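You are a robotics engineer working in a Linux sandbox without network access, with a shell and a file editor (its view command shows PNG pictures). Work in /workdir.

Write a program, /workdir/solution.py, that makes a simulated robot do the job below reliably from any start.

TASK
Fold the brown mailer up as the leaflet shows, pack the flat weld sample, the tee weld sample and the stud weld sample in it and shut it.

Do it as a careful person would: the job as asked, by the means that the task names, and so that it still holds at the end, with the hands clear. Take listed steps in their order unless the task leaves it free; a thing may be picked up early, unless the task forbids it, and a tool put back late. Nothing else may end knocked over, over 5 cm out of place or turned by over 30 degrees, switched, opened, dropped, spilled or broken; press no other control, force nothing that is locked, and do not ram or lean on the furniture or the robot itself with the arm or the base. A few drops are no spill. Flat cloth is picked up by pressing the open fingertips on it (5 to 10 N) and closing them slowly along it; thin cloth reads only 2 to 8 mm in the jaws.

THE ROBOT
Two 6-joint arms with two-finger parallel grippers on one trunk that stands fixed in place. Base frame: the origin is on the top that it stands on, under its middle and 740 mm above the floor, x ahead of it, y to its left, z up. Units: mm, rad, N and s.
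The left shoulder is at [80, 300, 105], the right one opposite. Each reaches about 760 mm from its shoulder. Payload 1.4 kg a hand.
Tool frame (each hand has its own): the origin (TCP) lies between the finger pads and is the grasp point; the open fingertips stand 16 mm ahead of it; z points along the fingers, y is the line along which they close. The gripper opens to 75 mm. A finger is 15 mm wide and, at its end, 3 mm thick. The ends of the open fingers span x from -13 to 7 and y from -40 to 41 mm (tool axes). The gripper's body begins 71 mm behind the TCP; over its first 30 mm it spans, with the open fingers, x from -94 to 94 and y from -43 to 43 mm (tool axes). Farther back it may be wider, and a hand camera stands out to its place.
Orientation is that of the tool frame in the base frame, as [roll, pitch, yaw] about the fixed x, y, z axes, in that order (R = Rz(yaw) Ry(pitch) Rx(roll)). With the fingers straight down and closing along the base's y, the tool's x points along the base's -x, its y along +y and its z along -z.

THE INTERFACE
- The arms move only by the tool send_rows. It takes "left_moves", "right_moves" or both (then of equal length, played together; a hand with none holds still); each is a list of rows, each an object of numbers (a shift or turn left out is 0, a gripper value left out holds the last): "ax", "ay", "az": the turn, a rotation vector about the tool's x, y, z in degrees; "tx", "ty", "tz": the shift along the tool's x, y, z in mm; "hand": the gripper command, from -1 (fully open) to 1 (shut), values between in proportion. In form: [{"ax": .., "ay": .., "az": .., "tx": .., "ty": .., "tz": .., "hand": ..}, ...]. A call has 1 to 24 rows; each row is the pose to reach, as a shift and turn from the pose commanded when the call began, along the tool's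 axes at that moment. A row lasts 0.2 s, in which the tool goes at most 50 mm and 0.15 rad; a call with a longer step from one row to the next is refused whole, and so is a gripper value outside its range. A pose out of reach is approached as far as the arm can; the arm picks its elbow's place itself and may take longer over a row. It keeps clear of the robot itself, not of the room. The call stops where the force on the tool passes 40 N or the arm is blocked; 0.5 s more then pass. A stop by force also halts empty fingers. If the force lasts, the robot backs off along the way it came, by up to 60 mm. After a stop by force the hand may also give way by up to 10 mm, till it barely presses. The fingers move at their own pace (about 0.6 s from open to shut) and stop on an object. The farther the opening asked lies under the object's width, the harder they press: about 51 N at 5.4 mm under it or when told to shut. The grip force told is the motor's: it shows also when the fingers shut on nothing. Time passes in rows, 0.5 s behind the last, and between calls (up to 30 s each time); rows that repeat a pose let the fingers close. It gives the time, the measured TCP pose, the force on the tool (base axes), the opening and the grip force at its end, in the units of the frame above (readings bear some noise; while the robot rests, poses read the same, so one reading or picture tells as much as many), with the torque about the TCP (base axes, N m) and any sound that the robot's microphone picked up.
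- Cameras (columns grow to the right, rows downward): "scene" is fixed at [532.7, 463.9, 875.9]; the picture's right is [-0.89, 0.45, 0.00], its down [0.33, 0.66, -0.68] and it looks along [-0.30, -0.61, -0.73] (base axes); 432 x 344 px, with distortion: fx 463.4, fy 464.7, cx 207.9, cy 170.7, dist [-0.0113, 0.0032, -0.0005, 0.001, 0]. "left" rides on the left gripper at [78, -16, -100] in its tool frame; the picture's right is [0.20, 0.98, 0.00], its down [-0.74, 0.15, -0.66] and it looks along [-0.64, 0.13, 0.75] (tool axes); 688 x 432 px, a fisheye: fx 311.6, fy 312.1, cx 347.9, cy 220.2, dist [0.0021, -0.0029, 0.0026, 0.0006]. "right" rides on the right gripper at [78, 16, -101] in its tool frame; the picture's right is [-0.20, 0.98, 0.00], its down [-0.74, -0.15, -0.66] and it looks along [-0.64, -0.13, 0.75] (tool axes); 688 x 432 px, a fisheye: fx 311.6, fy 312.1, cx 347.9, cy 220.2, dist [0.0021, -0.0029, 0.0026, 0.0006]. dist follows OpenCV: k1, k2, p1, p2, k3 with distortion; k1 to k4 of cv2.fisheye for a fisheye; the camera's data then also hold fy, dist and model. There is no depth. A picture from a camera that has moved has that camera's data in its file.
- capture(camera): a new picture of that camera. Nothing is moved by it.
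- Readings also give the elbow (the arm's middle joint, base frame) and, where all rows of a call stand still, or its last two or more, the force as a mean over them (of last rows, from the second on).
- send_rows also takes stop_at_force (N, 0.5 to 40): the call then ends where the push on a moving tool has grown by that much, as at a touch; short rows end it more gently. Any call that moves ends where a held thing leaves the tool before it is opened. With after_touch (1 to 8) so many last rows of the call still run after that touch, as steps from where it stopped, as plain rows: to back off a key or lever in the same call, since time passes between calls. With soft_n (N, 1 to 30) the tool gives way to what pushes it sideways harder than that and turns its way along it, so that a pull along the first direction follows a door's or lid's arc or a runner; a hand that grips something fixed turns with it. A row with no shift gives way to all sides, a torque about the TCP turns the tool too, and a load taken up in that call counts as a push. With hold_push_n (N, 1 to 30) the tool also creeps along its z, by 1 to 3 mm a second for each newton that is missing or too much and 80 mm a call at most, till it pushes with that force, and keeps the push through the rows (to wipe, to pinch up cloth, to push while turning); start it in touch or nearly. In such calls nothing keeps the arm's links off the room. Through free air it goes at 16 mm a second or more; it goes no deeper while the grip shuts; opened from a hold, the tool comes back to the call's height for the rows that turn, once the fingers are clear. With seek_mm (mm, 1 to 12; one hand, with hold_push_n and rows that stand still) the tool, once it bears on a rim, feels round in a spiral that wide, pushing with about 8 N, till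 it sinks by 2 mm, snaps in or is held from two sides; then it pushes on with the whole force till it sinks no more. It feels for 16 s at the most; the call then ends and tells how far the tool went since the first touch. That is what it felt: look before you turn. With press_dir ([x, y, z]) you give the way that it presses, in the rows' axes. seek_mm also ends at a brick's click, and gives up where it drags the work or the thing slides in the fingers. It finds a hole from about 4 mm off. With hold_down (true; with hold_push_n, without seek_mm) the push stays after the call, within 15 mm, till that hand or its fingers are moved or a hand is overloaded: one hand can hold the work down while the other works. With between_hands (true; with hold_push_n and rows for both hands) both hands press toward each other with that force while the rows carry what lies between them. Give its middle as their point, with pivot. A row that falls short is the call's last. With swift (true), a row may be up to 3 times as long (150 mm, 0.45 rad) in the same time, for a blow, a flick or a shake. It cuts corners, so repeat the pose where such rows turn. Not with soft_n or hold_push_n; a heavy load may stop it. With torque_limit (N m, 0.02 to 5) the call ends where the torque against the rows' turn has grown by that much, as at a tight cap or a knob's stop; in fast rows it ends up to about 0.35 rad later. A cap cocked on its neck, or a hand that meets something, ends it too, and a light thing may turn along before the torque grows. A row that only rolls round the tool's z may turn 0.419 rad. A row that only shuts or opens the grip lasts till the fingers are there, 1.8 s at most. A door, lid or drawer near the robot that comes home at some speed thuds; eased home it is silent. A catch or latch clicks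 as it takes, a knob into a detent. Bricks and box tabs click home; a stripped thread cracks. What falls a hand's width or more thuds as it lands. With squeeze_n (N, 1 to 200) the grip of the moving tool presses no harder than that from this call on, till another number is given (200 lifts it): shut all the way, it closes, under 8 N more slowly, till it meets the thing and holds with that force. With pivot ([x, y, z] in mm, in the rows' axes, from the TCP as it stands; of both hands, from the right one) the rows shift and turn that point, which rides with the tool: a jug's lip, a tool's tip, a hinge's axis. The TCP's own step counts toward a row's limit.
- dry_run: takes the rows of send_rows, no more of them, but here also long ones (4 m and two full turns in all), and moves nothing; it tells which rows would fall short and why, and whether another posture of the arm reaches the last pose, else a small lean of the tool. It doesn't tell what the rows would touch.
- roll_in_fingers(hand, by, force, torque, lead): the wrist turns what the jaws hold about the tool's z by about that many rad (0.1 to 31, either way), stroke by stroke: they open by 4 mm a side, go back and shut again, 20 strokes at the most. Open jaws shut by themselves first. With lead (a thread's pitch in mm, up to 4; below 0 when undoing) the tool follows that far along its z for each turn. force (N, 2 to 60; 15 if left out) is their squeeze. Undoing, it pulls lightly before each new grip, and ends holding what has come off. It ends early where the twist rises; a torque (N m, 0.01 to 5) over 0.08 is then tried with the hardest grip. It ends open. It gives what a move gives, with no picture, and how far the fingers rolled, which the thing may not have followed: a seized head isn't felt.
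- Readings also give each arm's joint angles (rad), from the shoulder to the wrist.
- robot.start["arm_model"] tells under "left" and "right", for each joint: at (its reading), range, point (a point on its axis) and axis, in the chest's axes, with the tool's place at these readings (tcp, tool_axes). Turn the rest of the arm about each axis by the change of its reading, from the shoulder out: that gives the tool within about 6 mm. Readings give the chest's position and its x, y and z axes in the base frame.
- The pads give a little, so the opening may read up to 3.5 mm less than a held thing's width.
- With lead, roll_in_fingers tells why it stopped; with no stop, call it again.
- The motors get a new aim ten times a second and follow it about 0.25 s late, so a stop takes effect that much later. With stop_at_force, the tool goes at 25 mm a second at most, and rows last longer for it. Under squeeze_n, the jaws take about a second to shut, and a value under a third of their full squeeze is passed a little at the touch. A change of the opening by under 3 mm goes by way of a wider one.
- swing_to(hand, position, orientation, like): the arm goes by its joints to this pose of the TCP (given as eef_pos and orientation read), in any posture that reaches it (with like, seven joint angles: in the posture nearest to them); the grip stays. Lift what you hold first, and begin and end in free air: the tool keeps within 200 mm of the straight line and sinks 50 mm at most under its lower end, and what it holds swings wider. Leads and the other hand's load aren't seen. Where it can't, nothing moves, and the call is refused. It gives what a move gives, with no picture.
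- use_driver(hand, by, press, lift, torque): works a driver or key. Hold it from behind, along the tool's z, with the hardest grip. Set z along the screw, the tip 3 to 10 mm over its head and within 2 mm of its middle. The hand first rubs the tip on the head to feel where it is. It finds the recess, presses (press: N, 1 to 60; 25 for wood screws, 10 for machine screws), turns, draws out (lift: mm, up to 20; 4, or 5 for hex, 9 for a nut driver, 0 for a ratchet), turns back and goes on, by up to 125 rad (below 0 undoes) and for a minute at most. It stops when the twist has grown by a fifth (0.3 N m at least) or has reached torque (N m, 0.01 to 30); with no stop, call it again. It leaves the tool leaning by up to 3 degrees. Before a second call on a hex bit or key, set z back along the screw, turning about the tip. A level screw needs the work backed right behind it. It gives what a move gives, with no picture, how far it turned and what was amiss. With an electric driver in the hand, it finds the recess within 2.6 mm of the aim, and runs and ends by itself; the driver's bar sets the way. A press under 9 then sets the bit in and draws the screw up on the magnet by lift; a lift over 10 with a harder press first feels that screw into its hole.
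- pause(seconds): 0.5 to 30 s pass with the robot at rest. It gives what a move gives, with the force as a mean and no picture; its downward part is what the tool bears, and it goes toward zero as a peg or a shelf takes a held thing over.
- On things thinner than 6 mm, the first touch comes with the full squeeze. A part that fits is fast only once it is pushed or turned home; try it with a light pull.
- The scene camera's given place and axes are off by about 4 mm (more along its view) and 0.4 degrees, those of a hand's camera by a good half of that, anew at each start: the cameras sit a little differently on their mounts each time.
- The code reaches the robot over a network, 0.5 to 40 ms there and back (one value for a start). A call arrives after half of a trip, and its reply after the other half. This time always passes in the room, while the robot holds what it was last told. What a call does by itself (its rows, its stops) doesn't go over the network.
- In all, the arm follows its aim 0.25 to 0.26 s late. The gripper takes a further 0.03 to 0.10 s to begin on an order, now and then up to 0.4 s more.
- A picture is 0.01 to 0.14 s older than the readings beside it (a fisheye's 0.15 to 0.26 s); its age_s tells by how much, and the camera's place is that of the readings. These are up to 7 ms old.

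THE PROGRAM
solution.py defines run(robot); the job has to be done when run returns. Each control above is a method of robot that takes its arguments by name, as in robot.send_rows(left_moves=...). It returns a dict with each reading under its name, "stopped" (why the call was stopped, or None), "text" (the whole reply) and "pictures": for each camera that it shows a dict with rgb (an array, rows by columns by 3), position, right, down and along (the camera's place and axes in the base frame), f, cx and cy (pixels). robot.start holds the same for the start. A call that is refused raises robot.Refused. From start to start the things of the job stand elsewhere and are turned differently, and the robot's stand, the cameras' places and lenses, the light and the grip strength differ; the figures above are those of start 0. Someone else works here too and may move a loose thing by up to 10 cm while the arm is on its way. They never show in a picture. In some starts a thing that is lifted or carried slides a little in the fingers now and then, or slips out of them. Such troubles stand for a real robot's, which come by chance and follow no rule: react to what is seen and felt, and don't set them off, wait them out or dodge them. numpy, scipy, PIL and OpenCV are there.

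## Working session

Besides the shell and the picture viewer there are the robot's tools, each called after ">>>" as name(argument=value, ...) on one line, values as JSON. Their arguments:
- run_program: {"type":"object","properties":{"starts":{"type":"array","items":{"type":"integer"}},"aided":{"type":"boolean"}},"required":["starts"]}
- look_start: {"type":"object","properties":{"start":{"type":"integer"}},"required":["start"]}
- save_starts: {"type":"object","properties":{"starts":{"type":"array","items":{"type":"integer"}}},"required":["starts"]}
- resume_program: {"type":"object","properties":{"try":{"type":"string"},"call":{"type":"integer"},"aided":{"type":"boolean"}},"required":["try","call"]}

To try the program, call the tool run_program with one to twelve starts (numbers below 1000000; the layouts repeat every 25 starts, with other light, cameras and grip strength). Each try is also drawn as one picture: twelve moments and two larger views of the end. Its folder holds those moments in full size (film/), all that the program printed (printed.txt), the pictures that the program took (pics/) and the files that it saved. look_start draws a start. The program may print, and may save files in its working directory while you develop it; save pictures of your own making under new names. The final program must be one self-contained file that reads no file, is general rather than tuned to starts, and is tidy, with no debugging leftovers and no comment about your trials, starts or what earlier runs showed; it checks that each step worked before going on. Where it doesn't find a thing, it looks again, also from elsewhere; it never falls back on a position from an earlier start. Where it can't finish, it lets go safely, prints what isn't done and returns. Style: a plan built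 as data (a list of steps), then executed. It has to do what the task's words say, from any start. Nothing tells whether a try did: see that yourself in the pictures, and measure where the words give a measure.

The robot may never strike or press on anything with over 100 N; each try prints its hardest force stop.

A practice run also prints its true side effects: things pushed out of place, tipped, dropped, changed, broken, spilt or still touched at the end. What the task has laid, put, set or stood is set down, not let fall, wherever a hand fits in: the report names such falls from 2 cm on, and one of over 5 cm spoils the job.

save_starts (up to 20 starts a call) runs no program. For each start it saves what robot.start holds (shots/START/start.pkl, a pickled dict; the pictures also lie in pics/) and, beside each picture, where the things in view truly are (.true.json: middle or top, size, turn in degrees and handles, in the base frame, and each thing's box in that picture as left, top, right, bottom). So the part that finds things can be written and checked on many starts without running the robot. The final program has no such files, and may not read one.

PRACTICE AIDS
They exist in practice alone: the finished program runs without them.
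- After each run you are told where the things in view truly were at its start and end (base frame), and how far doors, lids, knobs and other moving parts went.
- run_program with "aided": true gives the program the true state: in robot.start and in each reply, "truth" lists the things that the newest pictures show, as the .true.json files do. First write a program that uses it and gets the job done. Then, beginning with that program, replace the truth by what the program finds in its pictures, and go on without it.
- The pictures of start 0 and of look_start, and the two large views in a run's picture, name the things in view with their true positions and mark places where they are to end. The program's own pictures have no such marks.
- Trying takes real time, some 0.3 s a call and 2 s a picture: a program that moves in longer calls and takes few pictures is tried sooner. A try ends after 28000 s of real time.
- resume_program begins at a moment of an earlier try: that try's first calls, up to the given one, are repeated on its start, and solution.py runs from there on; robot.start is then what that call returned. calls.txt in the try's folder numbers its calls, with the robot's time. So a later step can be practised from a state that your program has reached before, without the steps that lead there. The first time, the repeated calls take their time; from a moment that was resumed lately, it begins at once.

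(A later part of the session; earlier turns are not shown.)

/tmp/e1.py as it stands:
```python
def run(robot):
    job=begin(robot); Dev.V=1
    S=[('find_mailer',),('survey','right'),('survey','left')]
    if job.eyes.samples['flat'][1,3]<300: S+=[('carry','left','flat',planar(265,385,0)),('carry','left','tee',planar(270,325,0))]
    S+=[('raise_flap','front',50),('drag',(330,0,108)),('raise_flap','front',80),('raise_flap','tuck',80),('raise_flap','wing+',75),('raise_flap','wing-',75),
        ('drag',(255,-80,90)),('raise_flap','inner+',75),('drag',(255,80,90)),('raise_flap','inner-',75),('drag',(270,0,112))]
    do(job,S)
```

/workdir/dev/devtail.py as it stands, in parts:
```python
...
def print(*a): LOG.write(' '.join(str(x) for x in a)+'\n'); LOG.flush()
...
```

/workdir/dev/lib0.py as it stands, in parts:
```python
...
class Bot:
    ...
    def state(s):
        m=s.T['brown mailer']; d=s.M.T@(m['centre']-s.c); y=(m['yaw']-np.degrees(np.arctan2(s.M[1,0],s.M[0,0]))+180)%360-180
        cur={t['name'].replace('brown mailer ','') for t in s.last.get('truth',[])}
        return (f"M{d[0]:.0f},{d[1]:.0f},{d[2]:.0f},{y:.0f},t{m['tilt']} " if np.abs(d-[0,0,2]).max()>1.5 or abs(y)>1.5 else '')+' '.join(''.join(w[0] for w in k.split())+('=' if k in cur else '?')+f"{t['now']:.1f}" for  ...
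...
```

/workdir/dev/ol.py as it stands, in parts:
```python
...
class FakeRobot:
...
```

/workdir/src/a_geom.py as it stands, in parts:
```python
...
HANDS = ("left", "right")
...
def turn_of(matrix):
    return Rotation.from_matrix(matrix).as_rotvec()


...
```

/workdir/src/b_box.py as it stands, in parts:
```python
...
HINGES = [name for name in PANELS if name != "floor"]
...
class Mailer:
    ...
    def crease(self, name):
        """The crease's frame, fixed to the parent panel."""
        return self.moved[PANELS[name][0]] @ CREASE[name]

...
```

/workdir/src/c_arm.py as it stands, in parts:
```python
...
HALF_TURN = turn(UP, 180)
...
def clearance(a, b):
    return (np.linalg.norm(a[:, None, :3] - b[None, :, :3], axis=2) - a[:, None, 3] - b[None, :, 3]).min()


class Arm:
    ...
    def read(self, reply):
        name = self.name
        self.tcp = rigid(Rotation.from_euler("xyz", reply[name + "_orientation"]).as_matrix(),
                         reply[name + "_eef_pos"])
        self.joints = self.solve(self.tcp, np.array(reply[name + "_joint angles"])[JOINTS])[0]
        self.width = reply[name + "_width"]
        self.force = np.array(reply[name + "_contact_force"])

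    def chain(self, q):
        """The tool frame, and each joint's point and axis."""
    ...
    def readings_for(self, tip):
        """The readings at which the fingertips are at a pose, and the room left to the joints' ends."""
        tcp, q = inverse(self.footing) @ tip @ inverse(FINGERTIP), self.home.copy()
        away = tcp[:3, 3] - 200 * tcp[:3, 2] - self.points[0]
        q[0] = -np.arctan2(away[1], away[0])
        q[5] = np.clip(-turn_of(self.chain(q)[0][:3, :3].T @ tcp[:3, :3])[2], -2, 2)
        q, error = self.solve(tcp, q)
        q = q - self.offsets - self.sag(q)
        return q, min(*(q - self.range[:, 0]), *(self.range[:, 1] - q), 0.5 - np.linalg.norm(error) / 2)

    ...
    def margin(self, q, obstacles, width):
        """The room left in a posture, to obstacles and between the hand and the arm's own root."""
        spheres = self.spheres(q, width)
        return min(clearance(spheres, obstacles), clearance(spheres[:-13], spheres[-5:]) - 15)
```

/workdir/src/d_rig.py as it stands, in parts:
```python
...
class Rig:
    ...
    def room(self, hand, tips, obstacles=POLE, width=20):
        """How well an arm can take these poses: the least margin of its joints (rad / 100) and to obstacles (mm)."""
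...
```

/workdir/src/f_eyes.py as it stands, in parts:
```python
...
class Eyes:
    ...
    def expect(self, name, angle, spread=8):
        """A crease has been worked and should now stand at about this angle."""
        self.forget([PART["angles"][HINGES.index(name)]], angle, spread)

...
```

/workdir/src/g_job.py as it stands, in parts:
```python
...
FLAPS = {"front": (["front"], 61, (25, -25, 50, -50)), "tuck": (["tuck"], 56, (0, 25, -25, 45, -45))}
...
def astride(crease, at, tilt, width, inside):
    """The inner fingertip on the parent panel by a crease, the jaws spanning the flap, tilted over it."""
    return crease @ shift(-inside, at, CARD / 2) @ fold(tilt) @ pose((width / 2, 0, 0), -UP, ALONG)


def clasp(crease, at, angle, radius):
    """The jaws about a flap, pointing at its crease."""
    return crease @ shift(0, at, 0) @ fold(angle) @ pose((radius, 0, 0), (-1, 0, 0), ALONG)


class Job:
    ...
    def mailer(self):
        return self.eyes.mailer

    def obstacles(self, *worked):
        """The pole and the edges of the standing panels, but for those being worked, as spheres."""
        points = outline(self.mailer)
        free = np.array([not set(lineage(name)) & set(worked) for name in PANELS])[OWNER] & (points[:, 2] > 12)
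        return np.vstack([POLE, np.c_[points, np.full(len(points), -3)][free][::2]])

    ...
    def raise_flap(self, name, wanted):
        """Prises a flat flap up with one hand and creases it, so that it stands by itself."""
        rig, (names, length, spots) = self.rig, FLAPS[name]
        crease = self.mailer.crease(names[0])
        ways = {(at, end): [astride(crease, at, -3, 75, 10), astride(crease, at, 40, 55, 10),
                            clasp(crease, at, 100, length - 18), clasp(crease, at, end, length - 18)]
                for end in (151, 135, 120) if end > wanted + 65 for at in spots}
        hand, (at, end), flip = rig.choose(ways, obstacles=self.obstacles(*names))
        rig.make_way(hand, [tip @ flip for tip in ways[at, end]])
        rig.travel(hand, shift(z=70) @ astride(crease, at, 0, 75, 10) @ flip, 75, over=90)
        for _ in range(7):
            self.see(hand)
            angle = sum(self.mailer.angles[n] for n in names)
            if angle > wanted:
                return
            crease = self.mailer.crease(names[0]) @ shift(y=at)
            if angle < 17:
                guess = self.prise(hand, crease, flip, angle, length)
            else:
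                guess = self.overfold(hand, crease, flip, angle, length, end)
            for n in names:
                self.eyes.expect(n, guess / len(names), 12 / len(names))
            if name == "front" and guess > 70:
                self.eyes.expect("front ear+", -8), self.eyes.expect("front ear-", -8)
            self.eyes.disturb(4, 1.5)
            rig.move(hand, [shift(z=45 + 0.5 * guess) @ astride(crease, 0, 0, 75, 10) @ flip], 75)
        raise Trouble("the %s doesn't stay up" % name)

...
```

```bash
cd /workdir; python3 - <<'E'
p='/workdir/src/c_arm.py'; s=open(p).read()
s=s.replace('''        q[0] = -np.arctan2(away[1], away[0])
        q[5] = np.clip(-turn_of(self.chain(q)[0][:3, :3].T @ tcp[:3, :3])[2], -2, 2)
''','''        q[0] = self.axes[0, 2] * np.arctan2(away[1], away[0])
        now, _, axes = self.chain(q)
        q[5] = np.clip(turn_of(tcp[:3, :3] @ now[:3, :3].T) @ axes[5], -2, 2)
''')
open(p,'w').write(s)
E
dev/mk2 < /tmp/e1.py;  dev/fake2 7; dev/fake2 3 | head -5; cat runs/027_start7/printed.txt | head -3
```

```text
2 ('find_mailer',) t=0 pics=1 {'gap': 999, 'pole': 999, 'table': 999, 'short': 0}
9 ('survey', 'right') t=17 pics=5 {'gap': 56, 'pole': 16, 'table': 113, 'short': 0}
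13 ('survey', 'left') t=33 pics=8 {'gap': 90, 'pole': 23, 'table': 114, 'short': 0}
40 ('raise_flap', 'front', 50) t=88 pics=12 {'gap': 262, 'pole': 78, 'table': 2, 'short': 0}
48 ('drag', (330, 0, 108)) t=98 pics=13 {'gap': 168, 'pole': 169, 'table': 75, 'short': 0}
58 ('raise_flap', 'front', 80) t=124 pics=15 {'gap': 105, 'pole': 105, 'table': 24, 'short': 0}
85 ('raise_flap', 'tuck', 80) t=181 pics=19 {'gap': 73, 'pole': 10, 'table': -2, 'short': 0}
114 ('raise_flap', 'wing+', 75) t=244 pics=23 {'gap': 78, 'pole': 28, 'table': -3, 'short': 0}
143 ('raise_flap', 'wing-', 75) t=309 pics=27 {'gap': 80, 'pole': 31, 'table': -18, 'short': 0}
151 ('drag', (255, -80, 90)) t=319 pics=28 {'gap': 99, 'pole': 110, 'table': 75, 'short': 0}
181 ('raise_flap', 'inner+', 75) t=387 pics=32 {'gap': 117, 'pole': 110, 'table': -19, 'short': 0}
191 ('drag', (255, 80, 90)) t=406 pics=33 {'gap': 121, 'pole': 118, 'table': 75, 'short': 0}
218 ('raise_flap', 'inner-', 75) t=464 pics=37 {'gap': 115, 'pole': 110, 'table': -19, 'short': 0}
226 ('drag', (270, 0, 112)) t=474 pics=38 {'gap': 135, 'pole': 119, 'table': 75, 'short': 0}
2 ('find_mailer',) t=0 pics=1 {'gap': 999, 'pole': 999, 'table': 999, 'short': 0}
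6 ('survey', 'right') t=12 pics=5 {'gap': 221, 'pole': 16, 'table': 112, 'short': 0}
12 ('survey', 'left') t=26 pics=9 {'gap': 66, 'pole': 22, 'table': 111, 'short': 0}
25 ('carry', 'left', 'flat') t=47 pics=12 {'gap': 197, 'pole': 102, 'table': 36, 'short': 0}
38 ('carry', 'left', 'tee') t=64 pics=15 {'gap': 246, 'pole': 65, 'table': 37, 'short': 0}
```

```bash
cd /workdir; python3 - <<'E'
p='/workdir/src/c_arm.py'; s=open(p).read()
s=s.replace('''        """The room left in a posture, to obstacles and between the hand and the arm's own root."""
        spheres = self.spheres(q, width)
        return min(clearance(spheres, obstacles), clearance(spheres[:-13], spheres[-5:]) - 15)
''','''        """The room left in a posture: to obstacles, to the table and between the hand and the arm's own root."""
        spheres = self.spheres(q, width)
        hand, root = spheres[:-13], spheres[-5:]
        return min(clearance(spheres, obstacles), clearance(hand, root) - 15,
                   10 + min(z - radius for _, _, z, radius in spheres[:-1] if radius > 14))
''')
open(p,'w').write(s)
E
cat > /tmp/t11.py <<'E'
exec(open('/workdir/dev/ol.py').read())
job=Job(FakeRobot(3)); rig=job.rig; e=job.eyes
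def test(place,name,ang,end=151,hands=HANDS):
    e.state[:3]=place
    for k in HINGES: e.expect(k,ang.get(k,0))
    names,length,spots=FLAPS[name]; crease=job.mailer.crease(names[0]); ob=job.obstacles(*names); best=[]
    for h in hands:
     for at in spots[:2]:
      for k,f in enumerate((np.eye(4),HALF_TURN)):
        tips=[astride(crease, at, -3, 75, 10), astride(crease, at, 40, 55, 10),clasp(crease, at, 100, length - 18), clasp(crease, at, end, length - 18)]
        best.append((rig.room(h,[t@f for t in tips],ob),h[0],at,k))
    return max(best)
A=dict(front=88,tuck=88)
for name,h,ys,xs,yaws in(('wing-','left',(-40,0,40,80,120),(290,330),(75,90,105,120)),('wing+','right',(-80,-40,0,40),(290,330),(75,90,105,120)),('inner+','right',(-160,-120,-80,-40,0),(215,255,295),(60,75,90,105,120)),('inner-','left',(0,40,80,120,160),(215,255,295),(60,75,90,105,120))):
    print(name,yaws)
    for x in xs:
        for y in ys: print('  ',x,y,['%3d %s%+d/%d'%test((x,y,w),name,dict(A,**{'wing+':85,'wing-':85}) if 'inn' in name else A,hands=[h]) for w in yaws])
E
python3 /tmp/t11.py
```

```text
wing- (75, 90, 105, 120)
   290 -40 [' 12 l+6/1', '  0 l+6/1', '  4 l+0/1', '-99 l+6/1']
   290 0 ['  0 l+6/1', ' 16 l+6/1', '  0 l+6/1', ' 11 l+6/1']
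   290 40 [' -6 l+6/1', ' 12 l+6/1', '  1 l+6/1', ' 19 l+6/1']
   290 80 [' -4 l+6/1', '  6 l+6/1', '  6 l+6/1', '  7 l+6/1']
   290 120 ['-13 l+6/1', '  3 l+6/1', ' -3 l+6/1', '  4 l+0/1']
   330 -40 [' 28 l+0/1', ' 22 l+0/1', '-99 l+6/1', '-99 l+6/1']
   330 0 [' 28 l+6/1', ' 28 l+0/1', ' 21 l+0/1', '-99 l+6/1']
   330 40 [' 27 l+6/1', ' 26 l+6/1', ' 27 l+6/1', ' 22 l+6/1']
   330 80 [' 26 l+6/1', ' 19 l+6/1', ' 16 l+6/1', ' 23 l+6/1']
   330 120 [' -8 l+6/1', ' 17 l+6/1', '  7 l+6/1', ' 11 l+6/1']
wing+ (75, 90, 105, 120)
   290 -80 ['  6 r+0/0', '  4 r+0/0', ' -7 r+0/0', '-28 r+0/0']
   290 -40 [' -3 r+0/0', '  7 r+0/0', '-10 r+0/0', '  6 r+0/0']
   290 0 [' -4 r+0/0', ' 11 r+0/0', ' -4 r+0/0', '-14 r+6/0']
   290 40 ['  3 r+6/0', ' -4 r+0/0', '  6 r+0/0', ' -8 r+0/0']
   330 -80 [' 15 r+0/0', ' 17 r+0/0', ' 23 r+0/0', ' -3 r+0/0']
   330 -40 [' 26 r+0/0', ' 24 r+0/0', ' 22 r+0/0', ' 24 r+0/0']
   330 0 [' 21 r+6/0', ' 28 r+0/0', ' 28 r+0/0', ' 16 r+0/0']
   330 40 ['-99 r+6/1', ' 22 r+6/0', ' 28 r+0/0', ' 20 r+0/0']
inner+ (60, 75, 90, 105, 120)
   215 -160 ['  3 r-22/1', '  5 r-22/1', '  0 r+22/1', '-25 r+22/0', '-21 r+22/0']
   215 -120 [' 13 r-22/1', ' 13 r-22/1', '  7 r-22/1', ' -4 r+22/0', '-29 r+22/0']
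   215 -80 [' 17 r-22/1', ' 17 r-22/1', ' 15 r-22/1', '  0 r+22/1', ' -4 r+22/0']
   215 -40 [' 14 r-22/1', ' 17 r-22/1', ' 17 r-22/1', '  0 r+22/1', ' -3 r+22/0']
   215 0 ['-99 r+22/1', '-99 r+22/1', '  1 r-22/1', '  1 r-22/1', ' -3 r+22/0']
   255 -160 [' 14 r-22/1', ' 10 r-22/1', ' -4 r+22/0', '-25 r+22/0', '-11 r+22/0']
   255 -120 [' 17 r-22/1', ' 17 r-22/1', '  0 r+22/1', ' -4 r+22/0', ' -4 r+22/0']
   255 -80 [' 17 r-22/1', ' 17 r-22/1', '  5 r-22/1', ' -3 r+22/0', ' -4 r+22/0']
   255 -40 ['-99 r+22/1', '  8 r-22/1', '  9 r-22/1', ' -1 r+22/1', ' -3 r+22/0']
   255 0 ['-99 r+22/1', '-99 r+22/1', '  1 r+22/1', '  1 r+22/1', ' -3 r+22/0']
   295 -160 [' 17 r-22/1', '  2 r-22/1', ' -4 r+22/0', ' -4 r+22/0', ' -4 r+22/0']
   295 -120 [' 17 r-22/1', ' 10 r-22/1', ' -2 r+22/1', ' -4 r+22/0', ' -4 r+22/0']
   295 -80 ['  6 r-22/1', ' 16 r-22/1', '  0 r+22/1', ' -3 r+22/0', ' -4 r+22/0']
   295 -40 ['-99 r+22/1', '  0 r+22/1', '  1 r-22/1', ' -3 r+22/0', ' -3 r+22/0']
   295 0 ['-99 r+22/1', '-99 r+22/1', '-99 r+22/1', ' -7 r+22/1', ' -3 r+22/0']
inner- (60, 75, 90, 105, 120)
   215 0 [' -4 l-22/1', '  1 l+22/0', '  2 l+22/0', '-99 l+22/1', '-99 l+22/1']
   215 40 [' -5 l-22/1', '  0 l-22/0', ' 16 l+22/0', ' 15 l+22/0', ' 14 l+22/0']
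   215 80 [' -4 l+22/1', '  0 l-22/0', ' 15 l+22/0', ' 15 l+22/0', ' 15 l+22/0']
   215 120 ['-30 l+22/1', ' -5 l+22/1', '  7 l+22/0', ' 13 l+22/0', ' 13 l+22/0']
   215 160 ['-21 l+22/1', '-26 l+22/1', '  0 l-22/0', '  5 l+22/0', '  3 l+22/0']
   255 0 [' -4 l-22/1', '  0 l-22/0', '  0 l-22/0', '-99 l+22/1', '-99 l+22/1']
   255 40 [' -5 l-22/1', ' -1 l-22/0', '  9 l+22/0', '  8 l+22/0', '-99 l+22/1']
   255 80 [' -4 l+22/1', ' -5 l-22/1', '  5 l+22/0', ' 16 l+22/0', ' 15 l+22/0']
   255 120 [' -4 l+22/1', ' -5 l+22/1', '  0 l-22/0', ' 15 l+22/0', ' 15 l+22/0']
   255 160 ['-11 l+22/1', '-26 l+22/1', ' -5 l+22/1', '  9 l+22/0', ' 14 l+22/0']
   295 0 [' -4 l-22/1', ' -7 l-22/0', '-99 l+22/1', '-99 l+22/1', '-99 l+22/1']
   295 40 [' -5 l-22/1', ' -4 l-22/1', '  1 l+22/0', '  0 l-22/0', '-99 l+22/1']
   295 80 [' -4 l+22/1', ' -5 l-22/1', '  0 l-22/0', ' 16 l+22/0', '  7 l+22/0']
   295 120 [' -4 l+22/1', ' -5 l+22/1', ' -2 l-22/0', ' 10 l+22/0', ' 16 l+22/0']
   295 160 [' -4 l+22/1', ' -4 l+22/1', ' -5 l+22/1', '  2 l+22/0', ' 15 l+22/0']
```

```bash
cd /workdir; sed -i 's/for end in (151, 135, 120) if end > wanted + 65/for end in (151, 143, 132, 120) if end > wanted + 65/' src/g_job.py; sed -i "s/(330,0,108)/(325,12,105)/; s/(255,-80,90)/(256,-100,72)/; s/(255,80,90)/(256,100,108)/" /tmp/e1.py; dev/mk2 < /tmp/e1.py; for n in 3 15 20; do dev/fake2 $n | awk '{printf "%s; ", $0} END {print ""}' | sed "s/'//g; s/raise_flap, //g; s/pics=[0-9]* //g"; done
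```

```text
2 (find_mailer,) t=0 {gap: 999, pole: 999, table: 999, short: 0}; 6 (survey, right) t=12 {gap: 221, pole: 16, table: 112, short: 0}; 12 (survey, left) t=26 {gap: 66, pole: 22, table: 111, short: 0}; 25 (carry, left, flat) t=47 {gap: 197, pole: 102, table: 36, short: 0}; 38 (carry, left, tee) t=64 {gap: 246, pole: 65, table: 37, short: 0}; 65 (front, 50) t=123 {gap: 88, pole: 36, table: -1, short: 0}; 75 (drag, (325, 12, 105)) t=139 {gap: 135, pole: 134, table: 75, short: 0}; 77 (front, 80) t=140 {gap: 272, pole: 201, table: 104, short: 0}; 105 (tuck, 80) t=198 {gap: 100, pole: -9, table: -3, short: 0}; 134 (wing+, 75) t=261 {gap: 92, pole: 4, table: -5, short: 0}; 163 (wing-, 75) t=325 {gap: 82, pole: 23, table: -17, short: 0}; 172 (drag, (256, -100, 72)) t=341 {gap: 105, pole: 113, table: 75, short: 0}; 199 (inner+, 75) t=400 {gap: 59, pole: 129, table: -20, short: 0}; 209 (drag, (256, 100, 108)) t=418 {gap: 93, pole: 142, table: 75, short: 0}; 236 (inner-, 75) t=476 {gap: 132, pole: 129, table: -20, short: 0}; 244 (drag, (270, 0, 112)) t=487 {gap: 154, pole: 143, table: 75, short: 0}; 
2 (find_mailer,) t=0 {gap: 999, pole: 999, table: 999, short: 0}; 8 (survey, right) t=14 {gap: 103, pole: 46, table: 112, short: 0}; 13 (survey, left) t=28 {gap: 129, pole: 123, table: 112, short: 0}; 40 (front, 50) t=85 {gap: 355, pole: 164, table: -5, short: 0}; 48 (drag, (325, 12, 105)) t=95 {gap: 176, pole: 195, table: 74, short: 0}; 50 (front, 80) t=96 {gap: 187, pole: 202, table: 104, short: 0}; 78 (tuck, 80) t=155 {gap: 95, pole: -9, table: -3, short: 0}; 107 (wing+, 75) t=217 {gap: 92, pole: 4, table: -5, short: 0}; 136 (wing-, 75) t=281 {gap: 87, pole: 23, table: -17, short: 0}; 145 (drag, (256, -100, 72)) t=298 {gap: 109, pole: 113, table: 75, short: 0}; 172 (inner+,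 75) t=356 {gap: 59, pole: 129, table: -20, short: 0}; 182 (drag, (256, 100, 108)) t=375 {gap: 93, pole: 142, table: 75, short: 0}; 209 (inner-, 75) t=432 {gap: 131, pole: 129, table: -20, short: 0}; 217 (drag, (270, 0, 112)) t=443 {gap: 154, pole: 143, table: 75, short: 0}; 
2 (find_mailer,) t=0 {gap: 999, pole: 999, table: 999, short: 0}; 8 (survey, right) t=14 {gap: 91, pole: 43, table: 116, short: 0}; 13 (survey, left) t=28 {gap: 123, pole: 53, table: 112, short: 0}; 40 (front, 50) t=85 {gap: 222, pole: 40, table: 1, short: 0}; 48 (drag, (325, 12, 105)) t=94 {gap: 176, pole: 195, table: 75, short: 0}; 50 (front, 80) t=96 {gap: 186, pole: 202, table: 104, short: 0}; 78 (tuck, 80) t=154 {gap: 95, pole: -10, table: -3, short: 0}; 107 (wing+, 75) t=216 {gap: 92, pole: 4, table: -5, short: 0}; 136 (wing-, 75) t=280 {gap: 87, pole: 23, table: -17, short: 0}; 145 (drag, (256, -100, 72)) t=297 {gap: 109, pole: 113, table: 75, short: 0}; 172 (inner+, 75) t=355 {gap: 59, pole: 129, table: -20, short: 0}; 182 (drag, (256, 100, 108)) t=374 {gap: 93, pole: 142, table: 75, short: 0}; 209 (inner-, 75) t=431 {gap: 131, pole: 129, table: -20, short: 0}; 217 (drag, (270, 0, 112)) t=442 {gap: 153, pole: 143, table: 75, short: 0}; 
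```

```bash
cd /workdir; sed -i "s/(325,12,105)/(334,8,108)/" /tmp/e1.py; dev/mk2 < /tmp/e1.py; sed "s/; s.w\['table'\]=min(s.w\['table'\],(Z\[:,2\]-Z\[:,3\]).min())/; k=(Z[:,2]-Z[:,3]).argmin(); (Z[k,2]-Z[k,3]<-8) and print('LOW',Dev.calls,h,len(Z)-k,Z[k],a.tip()[:3,3],np.degrees(a.joints))/" dev/fake2 > /tmp/fake3; python3 /tmp/fake3 20 | grep -v "^[0-9]* ('[sdf]" | head -20
```

```text
40 ('raise_flap', 'front', 50) t=85 pics=13 {'gap': 222, 'pole': 40, 'table': 999, 'short': 0}
50 ('raise_flap', 'front', 80) t=96 pics=15 {'gap': 190, 'pole': 205, 'table': 999, 'short': 0}
78 ('raise_flap', 'tuck', 80) t=154 pics=19 {'gap': 81, 'pole': 9, 'table': 999, 'short': 0}
107 ('raise_flap', 'wing+', 75) t=216 pics=23 {'gap': 87, 'pole': 26, 'table': 999, 'short': 0}
LOW 124 left 18 [169.2 -20.5   0.9   9. ] [180.6 -58.4 -29.5] [ 64.4  16.3 121.3  24.1  89.7  81.6]
LOW 124 left 18 [167.3 -16.7  -3.8   9. ] [178.8 -55.3 -32.9] [ 64.3  15.1 124.6  20.3  89.2  81.5]
LOW 124 left 18 [165.5 -13.2  -8.7   9. ] [177.1 -52.6 -36.5] [ 64.1  14.1 127.8  16.4  88.8  81.5]
LOW 124 left 18 [165.5 -13.2  -8.7   9. ] [177.1 -52.6 -36.5] [ 64.1  14.1 127.8  16.4  88.8  81.5]
LOW 124 left 18 [165.5 -13.2  -8.7   9. ] [177.1 -52.6 -36.5] [ 64.1  14.1 127.8  16.4  88.8  81.5]
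LOW 124 left 18 [165.5 -13.2  -8.7   9. ] [177.1 -52.6 -36.5] [ 64.1  14.1 127.8  16.4  88.8  81.5]
LOW 124 left 18 [165.5 -13.2  -8.7   9. ] [177.1 -52.6 -36.5] [ 64.1  14.1 127.8  16.4  88.8  81.5]
LOW 124 left 18 [165.5 -13.2  -8.7   9. ] [177.1 -52.6 -36.5] [ 64.1  14.1 127.8  16.4  88.8  81.5]
LOW 124 left 18 [165.5 -13.2  -8.7   9. ] [177.1 -52.6 -36.5] [ 64.1  14.1 127.8  16.4  88.8  81.5]
LOW 124 left 18 [165.5 -13.2  -8.7   9. ] [177.1 -52.6 -36.5] [ 64.1  14.1 127.8  16.4  88.8  81.5]
LOW 124 left 18 [165.5 -13.2  -8.7   9. ] [177.1 -52.6 -36.5] [ 64.1  14.1 127.8  16.4  88.8  81.5]
LOW 124 left 18 [165.5 -13.2  -8.7   9. ] [177.1 -52.6 -36.5] [ 64.1  14.1 127.8  16.4  88.8  81.5]
LOW 124 left 18 [165.5 -13.2  -8.7   9. ] [177.1 -52.6 -36.5] [ 64.1  14.1 127.8  16.4  88.8  81.5]
LOW 124 left 18 [165.5 -13.2  -8.7   9. ] [177.1 -52.6 -36.5] [ 64.1  14.1 127.8  16.4  88.8  81.5]
LOW 124 left 18 [165.5 -13.2  -8.7   9. ] [177.1 -52.6 -36.5] [ 64.1  14.1 127.8  16.4  88.8  81.5]
LOW 124 left 18 [165.5 -13.2  -8.7   9. ] [177.1 -52.6 -36.5] [ 64.1  14.1 127.8  16.4  88.8  81.5]
```

>>> run_program(starts=[3,7,15,20], aided=true)

```text
start 3: the program ran to its end; ended at 541 s after 301 calls; force stops 2, the hardest at 45 N; side effects: none; picture: runs/030_start3/film.png
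truly, at the start (base frame, mm): brown mailer middle [223.0, -50.0, 2.0], turned 75.0 degrees; flat weld sample middle [326.0, 233.0, 9.0], turned 83.0 degrees; brown mailer inside top [219.0, -49.0, 3.0], turned 75.0 degrees; tee weld sample middle [134.0, 122.0, 9.0], turned -169.0 degrees; stud weld sample middle [-3.0, 135.0, 11.0], turned 159.0 degrees; brown mailer left front ear middle [274.0, -174.0, 2.0], turned to -0.0 degrees (shut 90.0, open 0.0); brown mailer right inner wall middle [271.0, 130.0, 2.0], turned to -0.0 degrees (shut 90.0, open 0.0); brown mailer right wall top middle [262.0, 98.0, 2.0], turned to -0.0 degrees (shut 90.0, open 0.0); brown mailer left inner wall middle [176.0, -229.0, 2.0], turned to -0.0 degrees (shut 90.0, open 0.0); brown mailer left wall top middle [184.0, -198.0, 2.0], turned to -0.0 degrees (shut 90.0, open 0.0); brown mailer left outer wall middle [193.0, -165.0, 2.0], turned to -0.0 degrees (shut 90.0, open 0.0); brown mailer front wall middle [302.0, -71.0, 2.0], turned to 0.0 degrees (shut 90.0, open 0.0); brown mailer right front ear middle [328.0, 34.0, 2.0], turned to -0.0 degrees (shut 90.0, open 0.0); brown mailer right outer wall middle [253.0, 65.0, 2.0], turned to -0.0 degrees (shut 90.0, open 0.0); brown mailer right back ear middle [173.0, 75.0, 2.0], turned to 0.0 degrees (shut 90.0, open 0.0); brown mailer left back ear middle [118.0, -133.0, 2.0], turned to 0.0 degrees (shut 90.0, open 0.0)
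truly, at the end (base frame, mm): brown mailer middle [322.0, 88.0, 2.0], turned 106.0 degrees; flat weld sample middle [263.0, 386.0, 9.0], turned 1.0 degrees; brown mailer inside top [319.0, 87.0, 3.0], turned 106.0 degrees; tee weld sample middle [124.0, 144.0, 9.0], turned 175.0 degrees; stud weld sample middle [-3.0, 135.0, 11.0], turned 159.0 degrees; brown mailer left lid wing middle [192.0, -50.0, 11.0], turned to 25.3 degrees (shut 90.0, open 0.0); brown mailer left back ear middle [274.0, -37.0, 2.0], turned to 1.1 degrees (shut 90.0, open 0.0); brown mailer tuck flap middle [118.0, 30.0, 29.0], turned to 89.9 degrees (shut 90.0, open 0.0); brown mailer lid middle [166.0, 44.0, 2.0], turned to 0.0 degrees (shut 90.0, open 0.0); brown mailer back wall middle [243.0, 66.0, 2.0], turned to -0.0 degrees (shut 90.0, open 0.0); brown mailer left outer wall middle [355.0, -27.0, 2.0], turned to 0.2 degrees (shut 90.0, open 0.0); brown mailer left wall top middle [364.0, -59.0, 2.0], turned to 0.2 degrees (shut 90.0, open 0.0); brown mailer left inner wall middle [373.0, -91.0, 2.0], turned to 0.1 degrees (shut 90.0, open 0.0); brown mailer right lid wing middle [145.0, 118.0, 24.0], turned to 89.9 degrees (shut 90.0, open 0.0); brown mailer left front ear middle [407.0, 1.0, 30.0], turned to -12.9 degrees (shut 90.0, open 0.0); brown mailer front wall middle [374.0, 102.0, 32.0], turned to 86.6 degrees (shut 90.0, open 0.0)
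truly, parts that move: brown mailer left front ear turns from 90 (shut) to 0 (open) degrees: -0 at the start, -27.8 to -0 on the way, -12.9 at the end; brown mailer right inner wall turns from 90 (shut) to 0 (open) degrees: -0 at the start, -0.1 to -0 on the way, -0 at the end; brown mailer right wall top turns from 90 (shut) to 0 (open) degrees: -0 at the start, -0.2 to 0.1 on the way, 0.1 at the end; brown mailer left inner wall turns from 90 (shut) to 0 (open) degrees: -0 at the start, -0 to 0.3 on the way, 0.1 at the end; brown mailer left wall top turns from 90 (shut) to 0 (open) degrees: -0 at the start, -0.1 to 0.5 on the way, 0.2 at the end; brown mailer left outer wall turns from 90 (shut) to 0 (open) degrees: -0 at the start, -0.1 to 1.1 on the way, 0.2 at the end; brown mailer front wall turns from 90 (shut) to 0 (open) degrees: 0 at the start, 0 to 148.1 on the way, 86.6 at the end; brown mailer right front ear turns from 90 (shut) to 0 (open) degrees: -0 at the start, -27.8 to 0.2 on the way, -13 at the end

start 7: the program ran to its end; ended at 591 s after 304 calls; force stops 0; side effects: none; picture: runs/030_start7/film.png
truly, at the start (base frame, mm): brown mailer middle [179.0, 184.0, 2.0], turned 84.0 degrees; flat weld sample middle [72.0, 652.0, 9.0], turned 50.0 degrees; brown mailer inside top [175.0, 185.0, 3.0], turned 84.0 degrees; tee weld sample middle [169.0, 505.0, 9.0], turned -8.0 degrees; stud weld sample middle [65.0, 526.0, 11.0], turned 175.0 degrees; brown mailer right front ear middle [271.0, 282.0, 2.0], turned to -0.0 degrees (shut 90.0, open 0.0); brown mailer front wall middle [260.0, 175.0, 2.0], turned to 0.0 degrees (shut 90.0, open 0.0); brown mailer right outer wall middle [192.0, 303.0, 2.0], turned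 to -0.0 degrees (shut 90.0, open 0.0); brown mailer right wall top middle [195.0, 336.0, 2.0], turned to -0.0 degrees (shut 90.0, open 0.0); brown mailer right inner wall middle [199.0, 369.0, 2.0], turned to -0.0 degrees (shut 90.0, open 0.0); brown mailer left front ear middle [247.0, 69.0, 2.0], turned to -0.0 degrees (shut 90.0, open 0.0); brown mailer right back ear middle [110.0, 300.0, 2.0], turned to 0.0 degrees (shut 90.0, open 0.0); brown mailer back wall middle [97.0, 193.0, 2.0], turned to -0.0 degrees (shut 90.0, open 0.0); brown mailer left outer wall middle [166.0, 66.0, 2.0], turned to -0.0 degrees (shut 90.0, open 0.0); brown mailer left wall top middle [162.0, 32.0, 2.0], turned to -0.0 degrees (shut 90.0, open 0.0); brown mailer right lid wing middle [28.0, 301.0, 2.0], turned to 0.0 degrees (shut 90.0, open 0.0)
truly, at the end (base frame, mm): brown mailer middle [245.0, -121.0, 2.0], turned 73.0 degrees; flat weld sample middle [72.0, 652.0, 9.0], turned 50.0 degrees; brown mailer inside top [241.0, -120.0, 3.0], turned 73.0 degrees; tee weld sample middle [169.0, 505.0, 9.0], turned -8.0 degrees; stud weld sample middle [65.0, 526.0, 11.0], turned 175.0 degrees; brown mailer right inner wall middle [299.0, 57.0, 2.0], turned to -1.1 degrees (shut 90.0, open 0.0); brown mailer right wall top middle [289.0, 26.0, 2.0], turned to 1.3 degrees (shut 90.0, open 0.0); brown mailer right front ear middle [331.0, -35.0, 30.0], turned to -11.6 degrees (shut 90.0, open 0.0); brown mailer right outer wall middle [280.0, -7.0, 2.0], turned to -0.0 degrees (shut 90.0, open 0.0); brown mailer right back ear middle [199.0, 5.0, 2.0], turned to 1.0 degrees (shut 90.0, open 0.0); brown mailer front wall middle [296.0, -136.0, 32.0], turned to 87.4 degrees (shut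 90.0, open 0.0); brown mailer right lid wing middle [112.0, 0.0, 24.0], turned to 89.4 degrees (shut 90.0, open 0.0); brown mailer back wall middle [167.0, -97.0, 2.0], turned to -0.0 degrees (shut 90.0, open 0.0); brown mailer lid middle [90.0, -74.0, 2.0], turned to -0.0 degrees (shut 90.0, open 0.0); brown mailer left front ear middle [269.0, -240.0, 30.0], turned to -11.7 degrees (shut 90.0, open 0.0); brown mailer tuck flap middle [42.0, -59.0, 29.0], turned to 88.8 degrees (shut 90.0, open 0.0)
truly, parts that move: brown mailer right front ear turns from 90 (shut) to 0 (open) degrees: -0 at the start, -26.1 to -0 on the way, -11.6 at the end; brown mailer front wall turns from 90 (shut) to 0 (open) degrees: 0 at the start, 0 to 147.5 on the way, 87.4 at the end; brown mailer right outer wall turns from 90 (shut) to 0 (open) degrees: -0 at the start, -0.2 to 2.2 on the way, -0 at the end; brown mailer right wall top turns from 90 (shut) to 0 (open) degrees: -0 at the start, -0.1 to 11.1 on the way, 1.3 at the end; brown mailer right inner wall turns from 90 (shut) to 0 (open) degrees: -0 at the start, -1.2 to 12.6 on the way, -1.1 at the end; brown mailer left front ear turns from 90 (shut) to 0 (open) degrees: -0 at the start, -26.1 to -0 on the way, -11.7 at the end; brown mailer right back ear turns from 90 (shut) to 0 (open) degrees: 0 at the start, 0 to 2 on the way, 1 at the end; brown mailer back wall turns from 90 (shut) to 0 (open) degrees: -0 at the start, -0.5 to 3.8 on the way, -0 at the end

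start 15: the program ran to its end; ended at 498 s after 269 calls; force stops 0; side effects: none; picture: runs/030_start15/film.png
truly, at the start (base frame, mm): brown mailer middle [292.0, 229.0, 2.0], turned 105.0 degrees; flat weld sample middle [313.0, 585.0, 9.0], turned 17.0 degrees; brown mailer inside top [288.0, 228.0, 3.0], turned 105.0 degrees; tee weld sample middle [203.0, 625.0, 9.0], turned -74.0 degrees; stud weld sample middle [-4.0, 506.0, 11.0], turned -16.0 degrees; brown mailer front wall middle [371.0, 251.0, 2.0], turned to 0.0 degrees (shut 90.0, open 0.0); brown mailer right front ear middle [342.0, 354.0, 2.0], turned to -0.0 degrees (shut 90.0, open 0.0); brown mailer right outer wall middle [261.0, 344.0, 2.0], turned to -0.0 degrees (shut 90.0, open 0.0); brown mailer left front ear middle [398.0, 147.0, 2.0], turned to -0.0 degrees (shut 90.0, open 0.0); brown mailer right wall top middle [252.0, 377.0, 2.0], turned to -0.0 degrees (shut 90.0, open 0.0); brown mailer right inner wall middle [243.0, 408.0, 2.0], turned to -0.0 degrees (shut 90.0, open 0.0); brown mailer left outer wall middle [324.0, 114.0, 2.0], turned to -0.0 degrees (shut 90.0, open 0.0); brown mailer back wall middle [213.0, 207.0, 2.0], turned to -0.0 degrees (shut 90.0, open 0.0); brown mailer right back ear middle [186.0, 312.0, 2.0], turned to 0.0 degrees (shut 90.0, open 0.0); brown mailer left wall top middle [333.0, 82.0, 2.0], turned to -0.0 degrees (shut 90.0, open 0.0); brown mailer left back ear middle [243.0, 104.0, 2.0], turned to 0.0 degrees (shut 90.0, open 0.0)
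truly, at the end (base frame, mm): brown mailer middle [401.0, 128.0, 2.0], turned 111.0 degrees; flat weld sample middle [313.0, 585.0, 9.0], turned 17.0 degrees; brown mailer inside top [398.0, 126.0, 3.0], turned 111.0 degrees; tee weld sample middle [203.0, 625.0, 9.0], turned -74.0 degrees; brown mailer left lid wing middle [283.0, -19.0, 13.0], turned to 29.9 degrees (shut 90.0, open 0.0); brown mailer left back ear middle [364.0, -1.0, 2.0], turned to 1.1 degrees (shut 90.0, open 0.0); brown mailer tuck flap middle [201.0, 53.0, 29.0], turned to 86.5 degrees (shut 90.0, open 0.0); brown mailer lid middle [249.0, 71.0, 2.0], turned to 0.0 degrees (shut 90.0, open 0.0); brown mailer back wall middle [324.0, 99.0, 2.0], turned to -0.0 degrees (shut 90.0, open 0.0); brown mailer left outer wall middle [443.0, 16.0, 2.0], turned to 0.0 degrees (shut 90.0, open 0.0); brown mailer left wall top middle [455.0, -15.0, 2.0], turned to -0.0 degrees (shut 90.0, open 0.0); brown mailer left inner wall middle [467.0, -46.0, 2.0], turned to -0.0 degrees (shut 90.0, open 0.0); brown mailer right lid wing middle [222.0, 143.0, 24.0], turned to 89.5 degrees (shut 90.0, open 0.0); brown mailer left front ear middle [493.0, 48.0, 30.0], turned to -11.5 degrees (shut 90.0, open 0.0); brown mailer front wall middle [452.0, 147.0, 32.0], turned to 85.6 degrees (shut 90.0, open 0.0); brown mailer right back ear middle [288.0, 200.0, 2.0], turned to 0.9 degrees (shut 90.0, open 0.0)
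truly, parts that move: brown mailer front wall turns from 90 (shut) to 0 (open) degrees: 0 at the start, 0 to 147.3 on the way, 85.6 at the end; brown mailer right front ear turns from 90 (shut) to 0 (open) degrees: -0 at the start, -25.6 to -0 on the way, -11.6 at the end; brown mailer right outer wall turns from 90 (shut) to 0 (open) degrees: -0 at the start, -0 to 1.7 on the way, 0 at the end; brown mailer left front ear turns from 90 (shut) to 0 (open) degrees: -0 at the start, -25.6 to -0 on the way, -11.5 at the end; brown mailer right wall top turns from 90 (shut) to 0 (open) degrees: -0 at the start, -0.2 to 0.5 on the way, 0.3 at the end; brown mailer right inner wall turns from 90 (shut) to 0 (open) degrees: -0 at the start, -0.2 to 0.3 on the way, 0.2 at the end; brown mailer left outer wall turns from 90 (shut) to 0 (open) degrees: -0 at the start, -0.6 to 0.3 on the way, 0 at the end; brown mailer back wall turns from 90 (shut) to 0 (open) degrees: -0 at the start, -0.4 to 3.1 on the way, -0 at the end

start 20: the program ran to its end; ended at 563 s after 299 calls; force stops 0; side effects: post box left dust is still touched; picture: runs/030_start20/film.png
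truly, at the start (base frame, mm): brown mailer middle [231.0, 130.0, 2.0], turned 101.0 degrees; flat weld sample middle [166.0, 580.0, 9.0], turned -56.0 degrees; brown mailer inside top [227.0, 129.0, 3.0], turned 101.0 degrees; tee weld sample middle [175.0, 396.0, 9.0], turned 16.0 degrees; stud weld sample middle [46.0, 571.0, 11.0], turned -84.0 degrees; brown mailer right front ear middle [289.0, 251.0, 2.0], turned to -0.0 degrees (shut 90.0, open 0.0); brown mailer front wall middle [311.0, 146.0, 2.0], turned to 0.0 degrees (shut 90.0, open 0.0); brown mailer right outer wall middle [207.0, 247.0, 2.0], turned to -0.0 degrees (shut 90.0, open 0.0); brown mailer right wall top middle [201.0, 280.0, 2.0], turned to -0.0 degrees (shut 90.0, open 0.0); brown mailer right inner wall middle [194.0, 312.0, 2.0], turned to -0.0 degrees (shut 90.0, open 0.0); brown mailer left front ear middle [331.0, 41.0, 2.0], turned to -0.0 degrees (shut 90.0, open 0.0); brown mailer left inner wall middle [268.0, -52.0, 2.0], turned to -0.0 degrees (shut 90.0, open 0.0); brown mailer right back ear middle [131.0, 219.0, 2.0], turned to 0.0 degrees (shut 90.0, open 0.0); brown mailer back wall middle [151.0, 114.0, 2.0], turned to -0.0 degrees (shut 90.0, open 0.0); brown mailer left wall top middle [261.0, -20.0, 2.0], turned to -0.0 degrees (shut 90.0, open 0.0); brown mailer left outer wall middle [255.0, 13.0, 2.0], turned to -0.0 degrees (shut 90.0, open 0.0)
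truly, at the end (base frame, mm): brown mailer middle [237.0, -162.0, 2.0], turned 73.0 degrees; flat weld sample middle [166.0, 580.0, 9.0], turned -56.0 degrees; brown mailer inside top [233.0, -160.0, 3.0], turned 73.0 degrees; tee weld sample middle [175.0, 396.0, 9.0], turned 16.0 degrees; stud weld sample middle [46.0, 571.0, 11.0], turned -84.0 degrees; brown mailer right inner wall middle [291.0, 16.0, 4.0], turned to 3.9 degrees (shut 90.0, open 0.0); brown mailer right wall top middle [281.0, -15.0, 2.0], turned to 0.4 degrees (shut 90.0, open 0.0); brown mailer right outer wall middle [272.0, -48.0, 2.0], turned to -0.0 degrees (shut 90.0, open 0.0); brown mailer right front ear middle [323.0, -76.0, 30.0], turned to -10.8 degrees (shut 90.0, open 0.0); brown mailer right back ear middle [191.0, -35.0, 2.0], turned to 1.1 degrees (shut 90.0, open 0.0); brown mailer front wall middle [287.0, -177.0, 32.0], turned to 86.8 degrees (shut 90.0, open 0.0); brown mailer right lid wing middle [104.0, -40.0, 24.0], turned to 89.1 degrees (shut 90.0, open 0.0); brown mailer back wall middle [158.0, -138.0, 2.0], turned to -0.0 degrees (shut 90.0, open 0.0); brown mailer lid middle [81.0, -114.0, 2.0], turned to 0.0 degrees (shut 90.0, open 0.0); brown mailer tuck flap middle [34.0, -99.0, 29.0], turned to 90.4 degrees (shut 90.0, open 0.0); brown mailer left front ear middle [260.0, -281.0, 30.0], turned to -10.8 degrees (shut 90.0, open 0.0)
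truly, parts that move: brown mailer right front ear turns from 90 (shut) to 0 (open) degrees: -0 at the start, -24.5 to -0 on the way, -10.8 at the end; brown mailer front wall turns from 90 (shut) to 0 (open) degrees: 0 at the start, 0 to 146.9 on the way, 86.8 at the end; brown mailer right outer wall turns from 90 (shut) to 0 (open) degrees: -0 at the start, -0.2 to 2.6 on the way, -0 at the end; brown mailer right wall top turns from 90 (shut) to 0 (open) degrees: -0 at the start, -0.1 to 9.6 on the way, 0.4 at the end; brown mailer right inner wall turns from 90 (shut) to 0 (open) degrees: -0 at the start, -0.8 to 17.8 on the way, 3.9 at the end; brown mailer left front ear turns from 90 (shut) to 0 (open) degrees: -0 at the start, -24.5 to -0 on the way, -10.8 at the end; brown mailer left inner wall turns from 90 (shut) to 0 (open) degrees: -0 at the start, -0.1 to -0 on the way, -0.1 at the end; brown mailer right back ear turns from 90 (shut) to 0 (open) degrees: 0 at the start, 0 to 2.2 on the way, 1.1 at the end
```

```bash
cd /workdir; ls -la --time-style=full-iso runs/030*/film.png runs/030*/marks.pkl | cut -c30-; cat runs/030_start3/log.txt | cut -c1-150
```

```text
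592 1970-01-01 00:00:00.000000000 +0000 runs/030_start15/film.png
339 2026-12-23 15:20:10.923588312 +0000 runs/030_start15/marks.pkl
505 1970-01-01 00:00:00.000000000 +0000 runs/030_start20/film.png
731 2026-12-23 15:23:12.395594945 +0000 runs/030_start20/marks.pkl
447 1970-01-01 00:00:00.000000000 +0000 runs/030_start3/film.png
757 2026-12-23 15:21:27.923591126 +0000 runs/030_start3/marks.pkl
025 1970-01-01 00:00:00.000000000 +0000 runs/030_start7/film.png
614 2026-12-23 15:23:11.911594927 +0000 runs/030_start7/marks.pkl
1 wait M223,-50,75
== 2 ('find_mailer',) t=1
5 look r  365/410 d 0,-2,0  
8 look r  367/411 d 0,-2,0  
11 look r  311/330 d 1,0,0  
14 look r  336/392 d 1,0,0  
== 14 ('survey', 'right') t=18
19 look l  323/373 d 2,-10,-1  
22 look l  343/397 d 1,-11,-2  
25 look l  321/360 d 6,-3,0  
28 look l  337/388 d 6,-3,0  
== 28 ('survey', 'left') t=38
33 look l FAILED 15/103 d 6,-3,0  
43 look l  30/30 d 5,-3,1  
48 look l  52/60 d 5,-4,1  
== 48 ('carry', 'left', 'flat') t=64
53 look l  182/222 d 5,-4,1  
55 l 143,130,5 e 4,2,14 F 2,1,6 w39.7   STOP stopped in row 4 (left hand): the force on the tool passed its limit at 45 N (the readings
62 look l  60/65 d 5,-4,1  
67 look l  89/98 d 5,-4,1  
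== 67 ('carry', 'left', 'tee') t=86
71 look r  247/272 d 2,-1,0  
77 r 24,-78,1 e 1,-1,-1 F -1,0,27 w64.3 M227,-51,75  
78 r 24,-72,12 e -1,-2,-3 F -3,-6,27 w63.3 front=21  
79 r 24,-77,13 e 0,-3,-1 F -2,-3,26 w74.0 front=5  
80 r 23,-79,28 e 3,1,-6 F -1,0,-2 w75.0 M225,-49,75  
83 look r  237/262 d 1,-2,0  
88 r 24,-78,1 e 2,-1,-1 F -2,0,26 w63.4 M229,-50,75  
89 r 24,-71,12 e 1,-3,-1 F 0,-7,23 w62.4 front=26  
90 r 24,-64,21 e 2,-6,0 F -1,-6,24 w57.1 M227,-50,75 front=49  
91 r 24,-71,27 e 2,-6,-1 F 1,-2,24 w73.5 front=23  
92 r 22,-77,42 e 4,0,-6 F 3,-1,-2 w75.0 M222,-48,76  
95 look r  211/235 d 1,-1,0  
97 r 24,-52,44 e 2,-32,-34 F 1,-1,4 w41.1 front=31  STOP stopped in row 5 (right hand): the force on the tool passed its limit at 40 N (the reading
98 r 27,-86,11 e 0,0,0 F -1,0,-1 w50.1 front=25  
102 look r  214/245 d 1,0,0  
104 r 25,-59,44 e 0,-2,-2 F 5,-3,3 w6.3 M215,-47,77 front=78  
105 r 28,-71,44 e 0,-2,-2 F 0,0,-1 w50.3 M203,-47,77 front=43  
109 look r  227/249 d 1,-1,0  
112 r 26,-51,44 e -1,-1,-1 F 4,-2,2 w2.7 M205,-49,77 front=89  
113 r 23,-13,22 e 1,-4,10 F -3,1,10 w3.1 M207,-47,79 t5z6 front=145 back=5 fe+=-14 fe-=-14  
114 wait t3z4 front=148 fe+=-28 fe-=-28
115 r 26,-41,44 e -1,-8,1 F -4,1,1 w2.6 M214,-50,76 front=92 back=-0 fe+=-13 fe-=-13  
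116 r 27,-45,44 e -1,-2,0 F 4,-1,1 w50.1 M211,-51,77 front=88  
120 look r  233/254 d 2,-1,0 front ear-:-8/-13 
== 120 ('raise_flap', 'front', 50) t=192
127 look l  275/337 d 2,-1,0  
130 l 27,-51,43 e 2,-1,3 F 7,4,-1 w2.5 M334,7,107 t1z5  
== 132 ('drag', (334, 8, 108)) t=210
136 look l  301/341 d 2,-1,0  
== 136 ('raise_flap', 'front', 80) t=213
142 look l  330/387 d 2,-1,0  
147 l -2,231,1 e -1,3,-1 F -2,1,20 w62.4 M330,6,107  
148 l -2,225,11 e 0,4,-1 F -2,6,21 w61.1 tuck=23  
149 l -2,231,13 e -1,4,0 F -3,3,21 w74.2 tuck=6  
150 l -1,234,28 e -1,1,-3 F 0,0,-4 w75.0 M333,6,107  
153 look l  325/375 d 3,1,0  
158 l -1,231,1 e 2,2,-1 F -1,0,24 w65.4 M330,5,107  
159 l -1,227,12 e 2,1,-2 F 3,5,22 w63.7 tuck=28  
160 l 1,225,21 e 1,2,-4 F 4,8,19 w50.7 M337,10,108 tuck=50  
161 l 1,232,27 e 1,3,-1 F 3,3,17 w73.5 tuck=24  
162 l 3,240,42 e 0,-2,-6 F -1,0,-3 w74.9 M345,10,108  
165 look l  296/353 d 2,1,0  
168 l 2,214,40 e 0,-1,-3 F 4,1,0 w2.6 M348,14,109 tuck=88  
169 l 0,181,20 e -1,1,-2 F 6,4,3 w2.6 M348,18,110 tuck=151  
171 l -1,203,40 e 2,6,-3 F 2,0,-2 w2.6 M338,9,108 tuck=92  
172 l -1,208,40 e -2,2,-1 F 8,-1,-1 w50.5 M343,11,108 tuck=90  
176 look l  338/382 d 2,0,0  
== 176 ('raise_flap', 'tuck', 80) t=298
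182 look r  328/364 d 2,-1,0  
187 r 98,169,1 e 2,-1,-1 F 1,-1,25 w59.4 M342,13,108  
188 r 91,169,11 e 3,-1,-2 F 5,2,23 w58.0 wing+=23  
189 r 99,169,13 e 2,0,-2 F 1,0,24 w73.9 wing+=6  
190 r 101,171,28 e 2,-4,-4 F 2,0,-3 w74.7 M344,12,108  
193 look r  308/344 d 0,1,0 wing+:3/6 front ear+:-16/-13 
197 r 98,170,1 e 3,1,-1 F 0,-1,24 w57.2 M342,15,108  
198 r 91,170,11 e 3,0,-2 F 5,3,23 w55.0 wing+=29  
199 r 100,170,13 e 4,0,-1 F 2,0,21 w74.1 wing+=10  
200 r 103,172,28 e 1,-4,-5 F 1,1,-3 w75.0 M345,13,108  
203 look r  308/342 d 0,1,0 wing+:7/10 front ear+:-16/-13 
207 r 97,172,1 e 2,-1,0 F 0,-1,25 w58.5 M344,16,108  
208 r 91,172,11 e 1,0,-3 F 5,0,23 w56.1 wing+=32  
209 r 90,172,19 e 2,-1,-4 F 8,2,18 w47.6 M347,9,108 wing+=54  
210 r 99,172,27 e 2,-1,-3 F 4,0,18 w73.6 wing+=27  
211 r 105,173,42 e 0,-1,-5 F 1,0,-4 w75.0 M349,4,108  
214 look r  300/332 d -1,1,1 wing+:30/27 front ear+:-17/-13 
217 r 93,170,36 e 1,-2,-3 F 5,-5,0 w0.0 M353,-6,110 wing+=29  
222 look r  314/355 d -1,1,0 wing+:31/29 front ear+:-17/-13 
225 r 74,170,36 e 2,2,0 F 4,-3,2 w2.5 M350,-7,109 wing+=90  
226 r 47,170,18 e 1,3,0 F 0,1,4 w2.5 M352,-13,108 wing+=150  
228 r 65,175,36 e 12,-2,1 F -2,3,-1 w2.5 M352,10,111 t0z5 wing+=93  
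   [('right hand out of reach, approached as far as the arm can', "row 1 (row 1: the arm can't take that pose from this posture; short by 0.0 mm and 0
229 r 68,174,36 e 9,-1,2 F -3,4,-2 w50.2 M352,3,110 wing+=90  STOP row 1 (row 1: the arm can't take that pose from this posture; short by 0.0 mm and 0
233 look r  329/360 d -1,0,0 front ear+:-17/-13 
== 233 ('raise_flap', 'wing+', 75) t=417
239 look l  307/375 d -1,0,0  
245 l -97,172,1 e -1,0,-2 F -4,0,17 w61.4 M352,1,111  
246 l -101,172,11 e 1,0,-4 F -6,1,14 w48.3 M348,10,111 wing-=20  
247 l -114,172,13 e 1,0,-2 F -1,0,13 w74.2 M346,16,111 wing-=6  
248 l -124,171,28 e 6,-1,-2 F 0,1,-3 w75.0 M344,23,110  
251 look l  292/363 d 0,-3,-1  
257 l -98,174,11 e 1,-3,-4 F -6,1,15 w48.5 M341,29,111 wing-=26  
258 l -98,173,17 e 8,0,-6 F -6,1,19 w48.0 M337,39,111 wing-=49  
259 l -110,174,27 e 10,0,-9 F -1,1,18 w73.7 wing-=24  
260 l -116,173,42 e 5,-1,-5 F -1,-1,-3 w75.0 M337,42,110  
263 look l  285/355 d 0,-3,0  
265 l -85,173,39 e 0,0,0 F -6,-1,-1 w0.0 M338,45,109  
270 look l  302/344 d -1,-1,0 wing-:27/22 front ear-:-16/-13 
272 l -88,171,36 e -3,1,0 F 1,1,-1 w0.0 M338,50,107  
277 look l  304/346 d 0,-1,0 wing-:27/23 front ear-:-17/-13 
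279 l -90,169,36 e -2,2,-1 F -8,0,1 w0.0 M337,56,105  
284 look l  314/347 d -1,-1,0 front ear-:-17/-13 
286 l -89,171,36 e -2,2,0 F -4,-1,0 w0.0 M336,63,104  
291 look l  305/345 d 0,-2,0 front ear-:-17/-13 
294 l -104,168,36 e 1,2,3 F -5,-1,9 w5.5 M323,90,105 wing-=57  
296 l -77,167,18 e 12,2,-13 F 0,1,2 w0.0 wing-=32  
298 l -107,167,36 e 1,1,-10 F 8,1,-1 w0.0 wing-=28  
299 l -100,168,36 e 6,2,-10 F 6,1,-1 w50.0 M322,88,106 wing-=25  
TROUBLE the wing- doesn't stay up
== 301 trouble t=541
```

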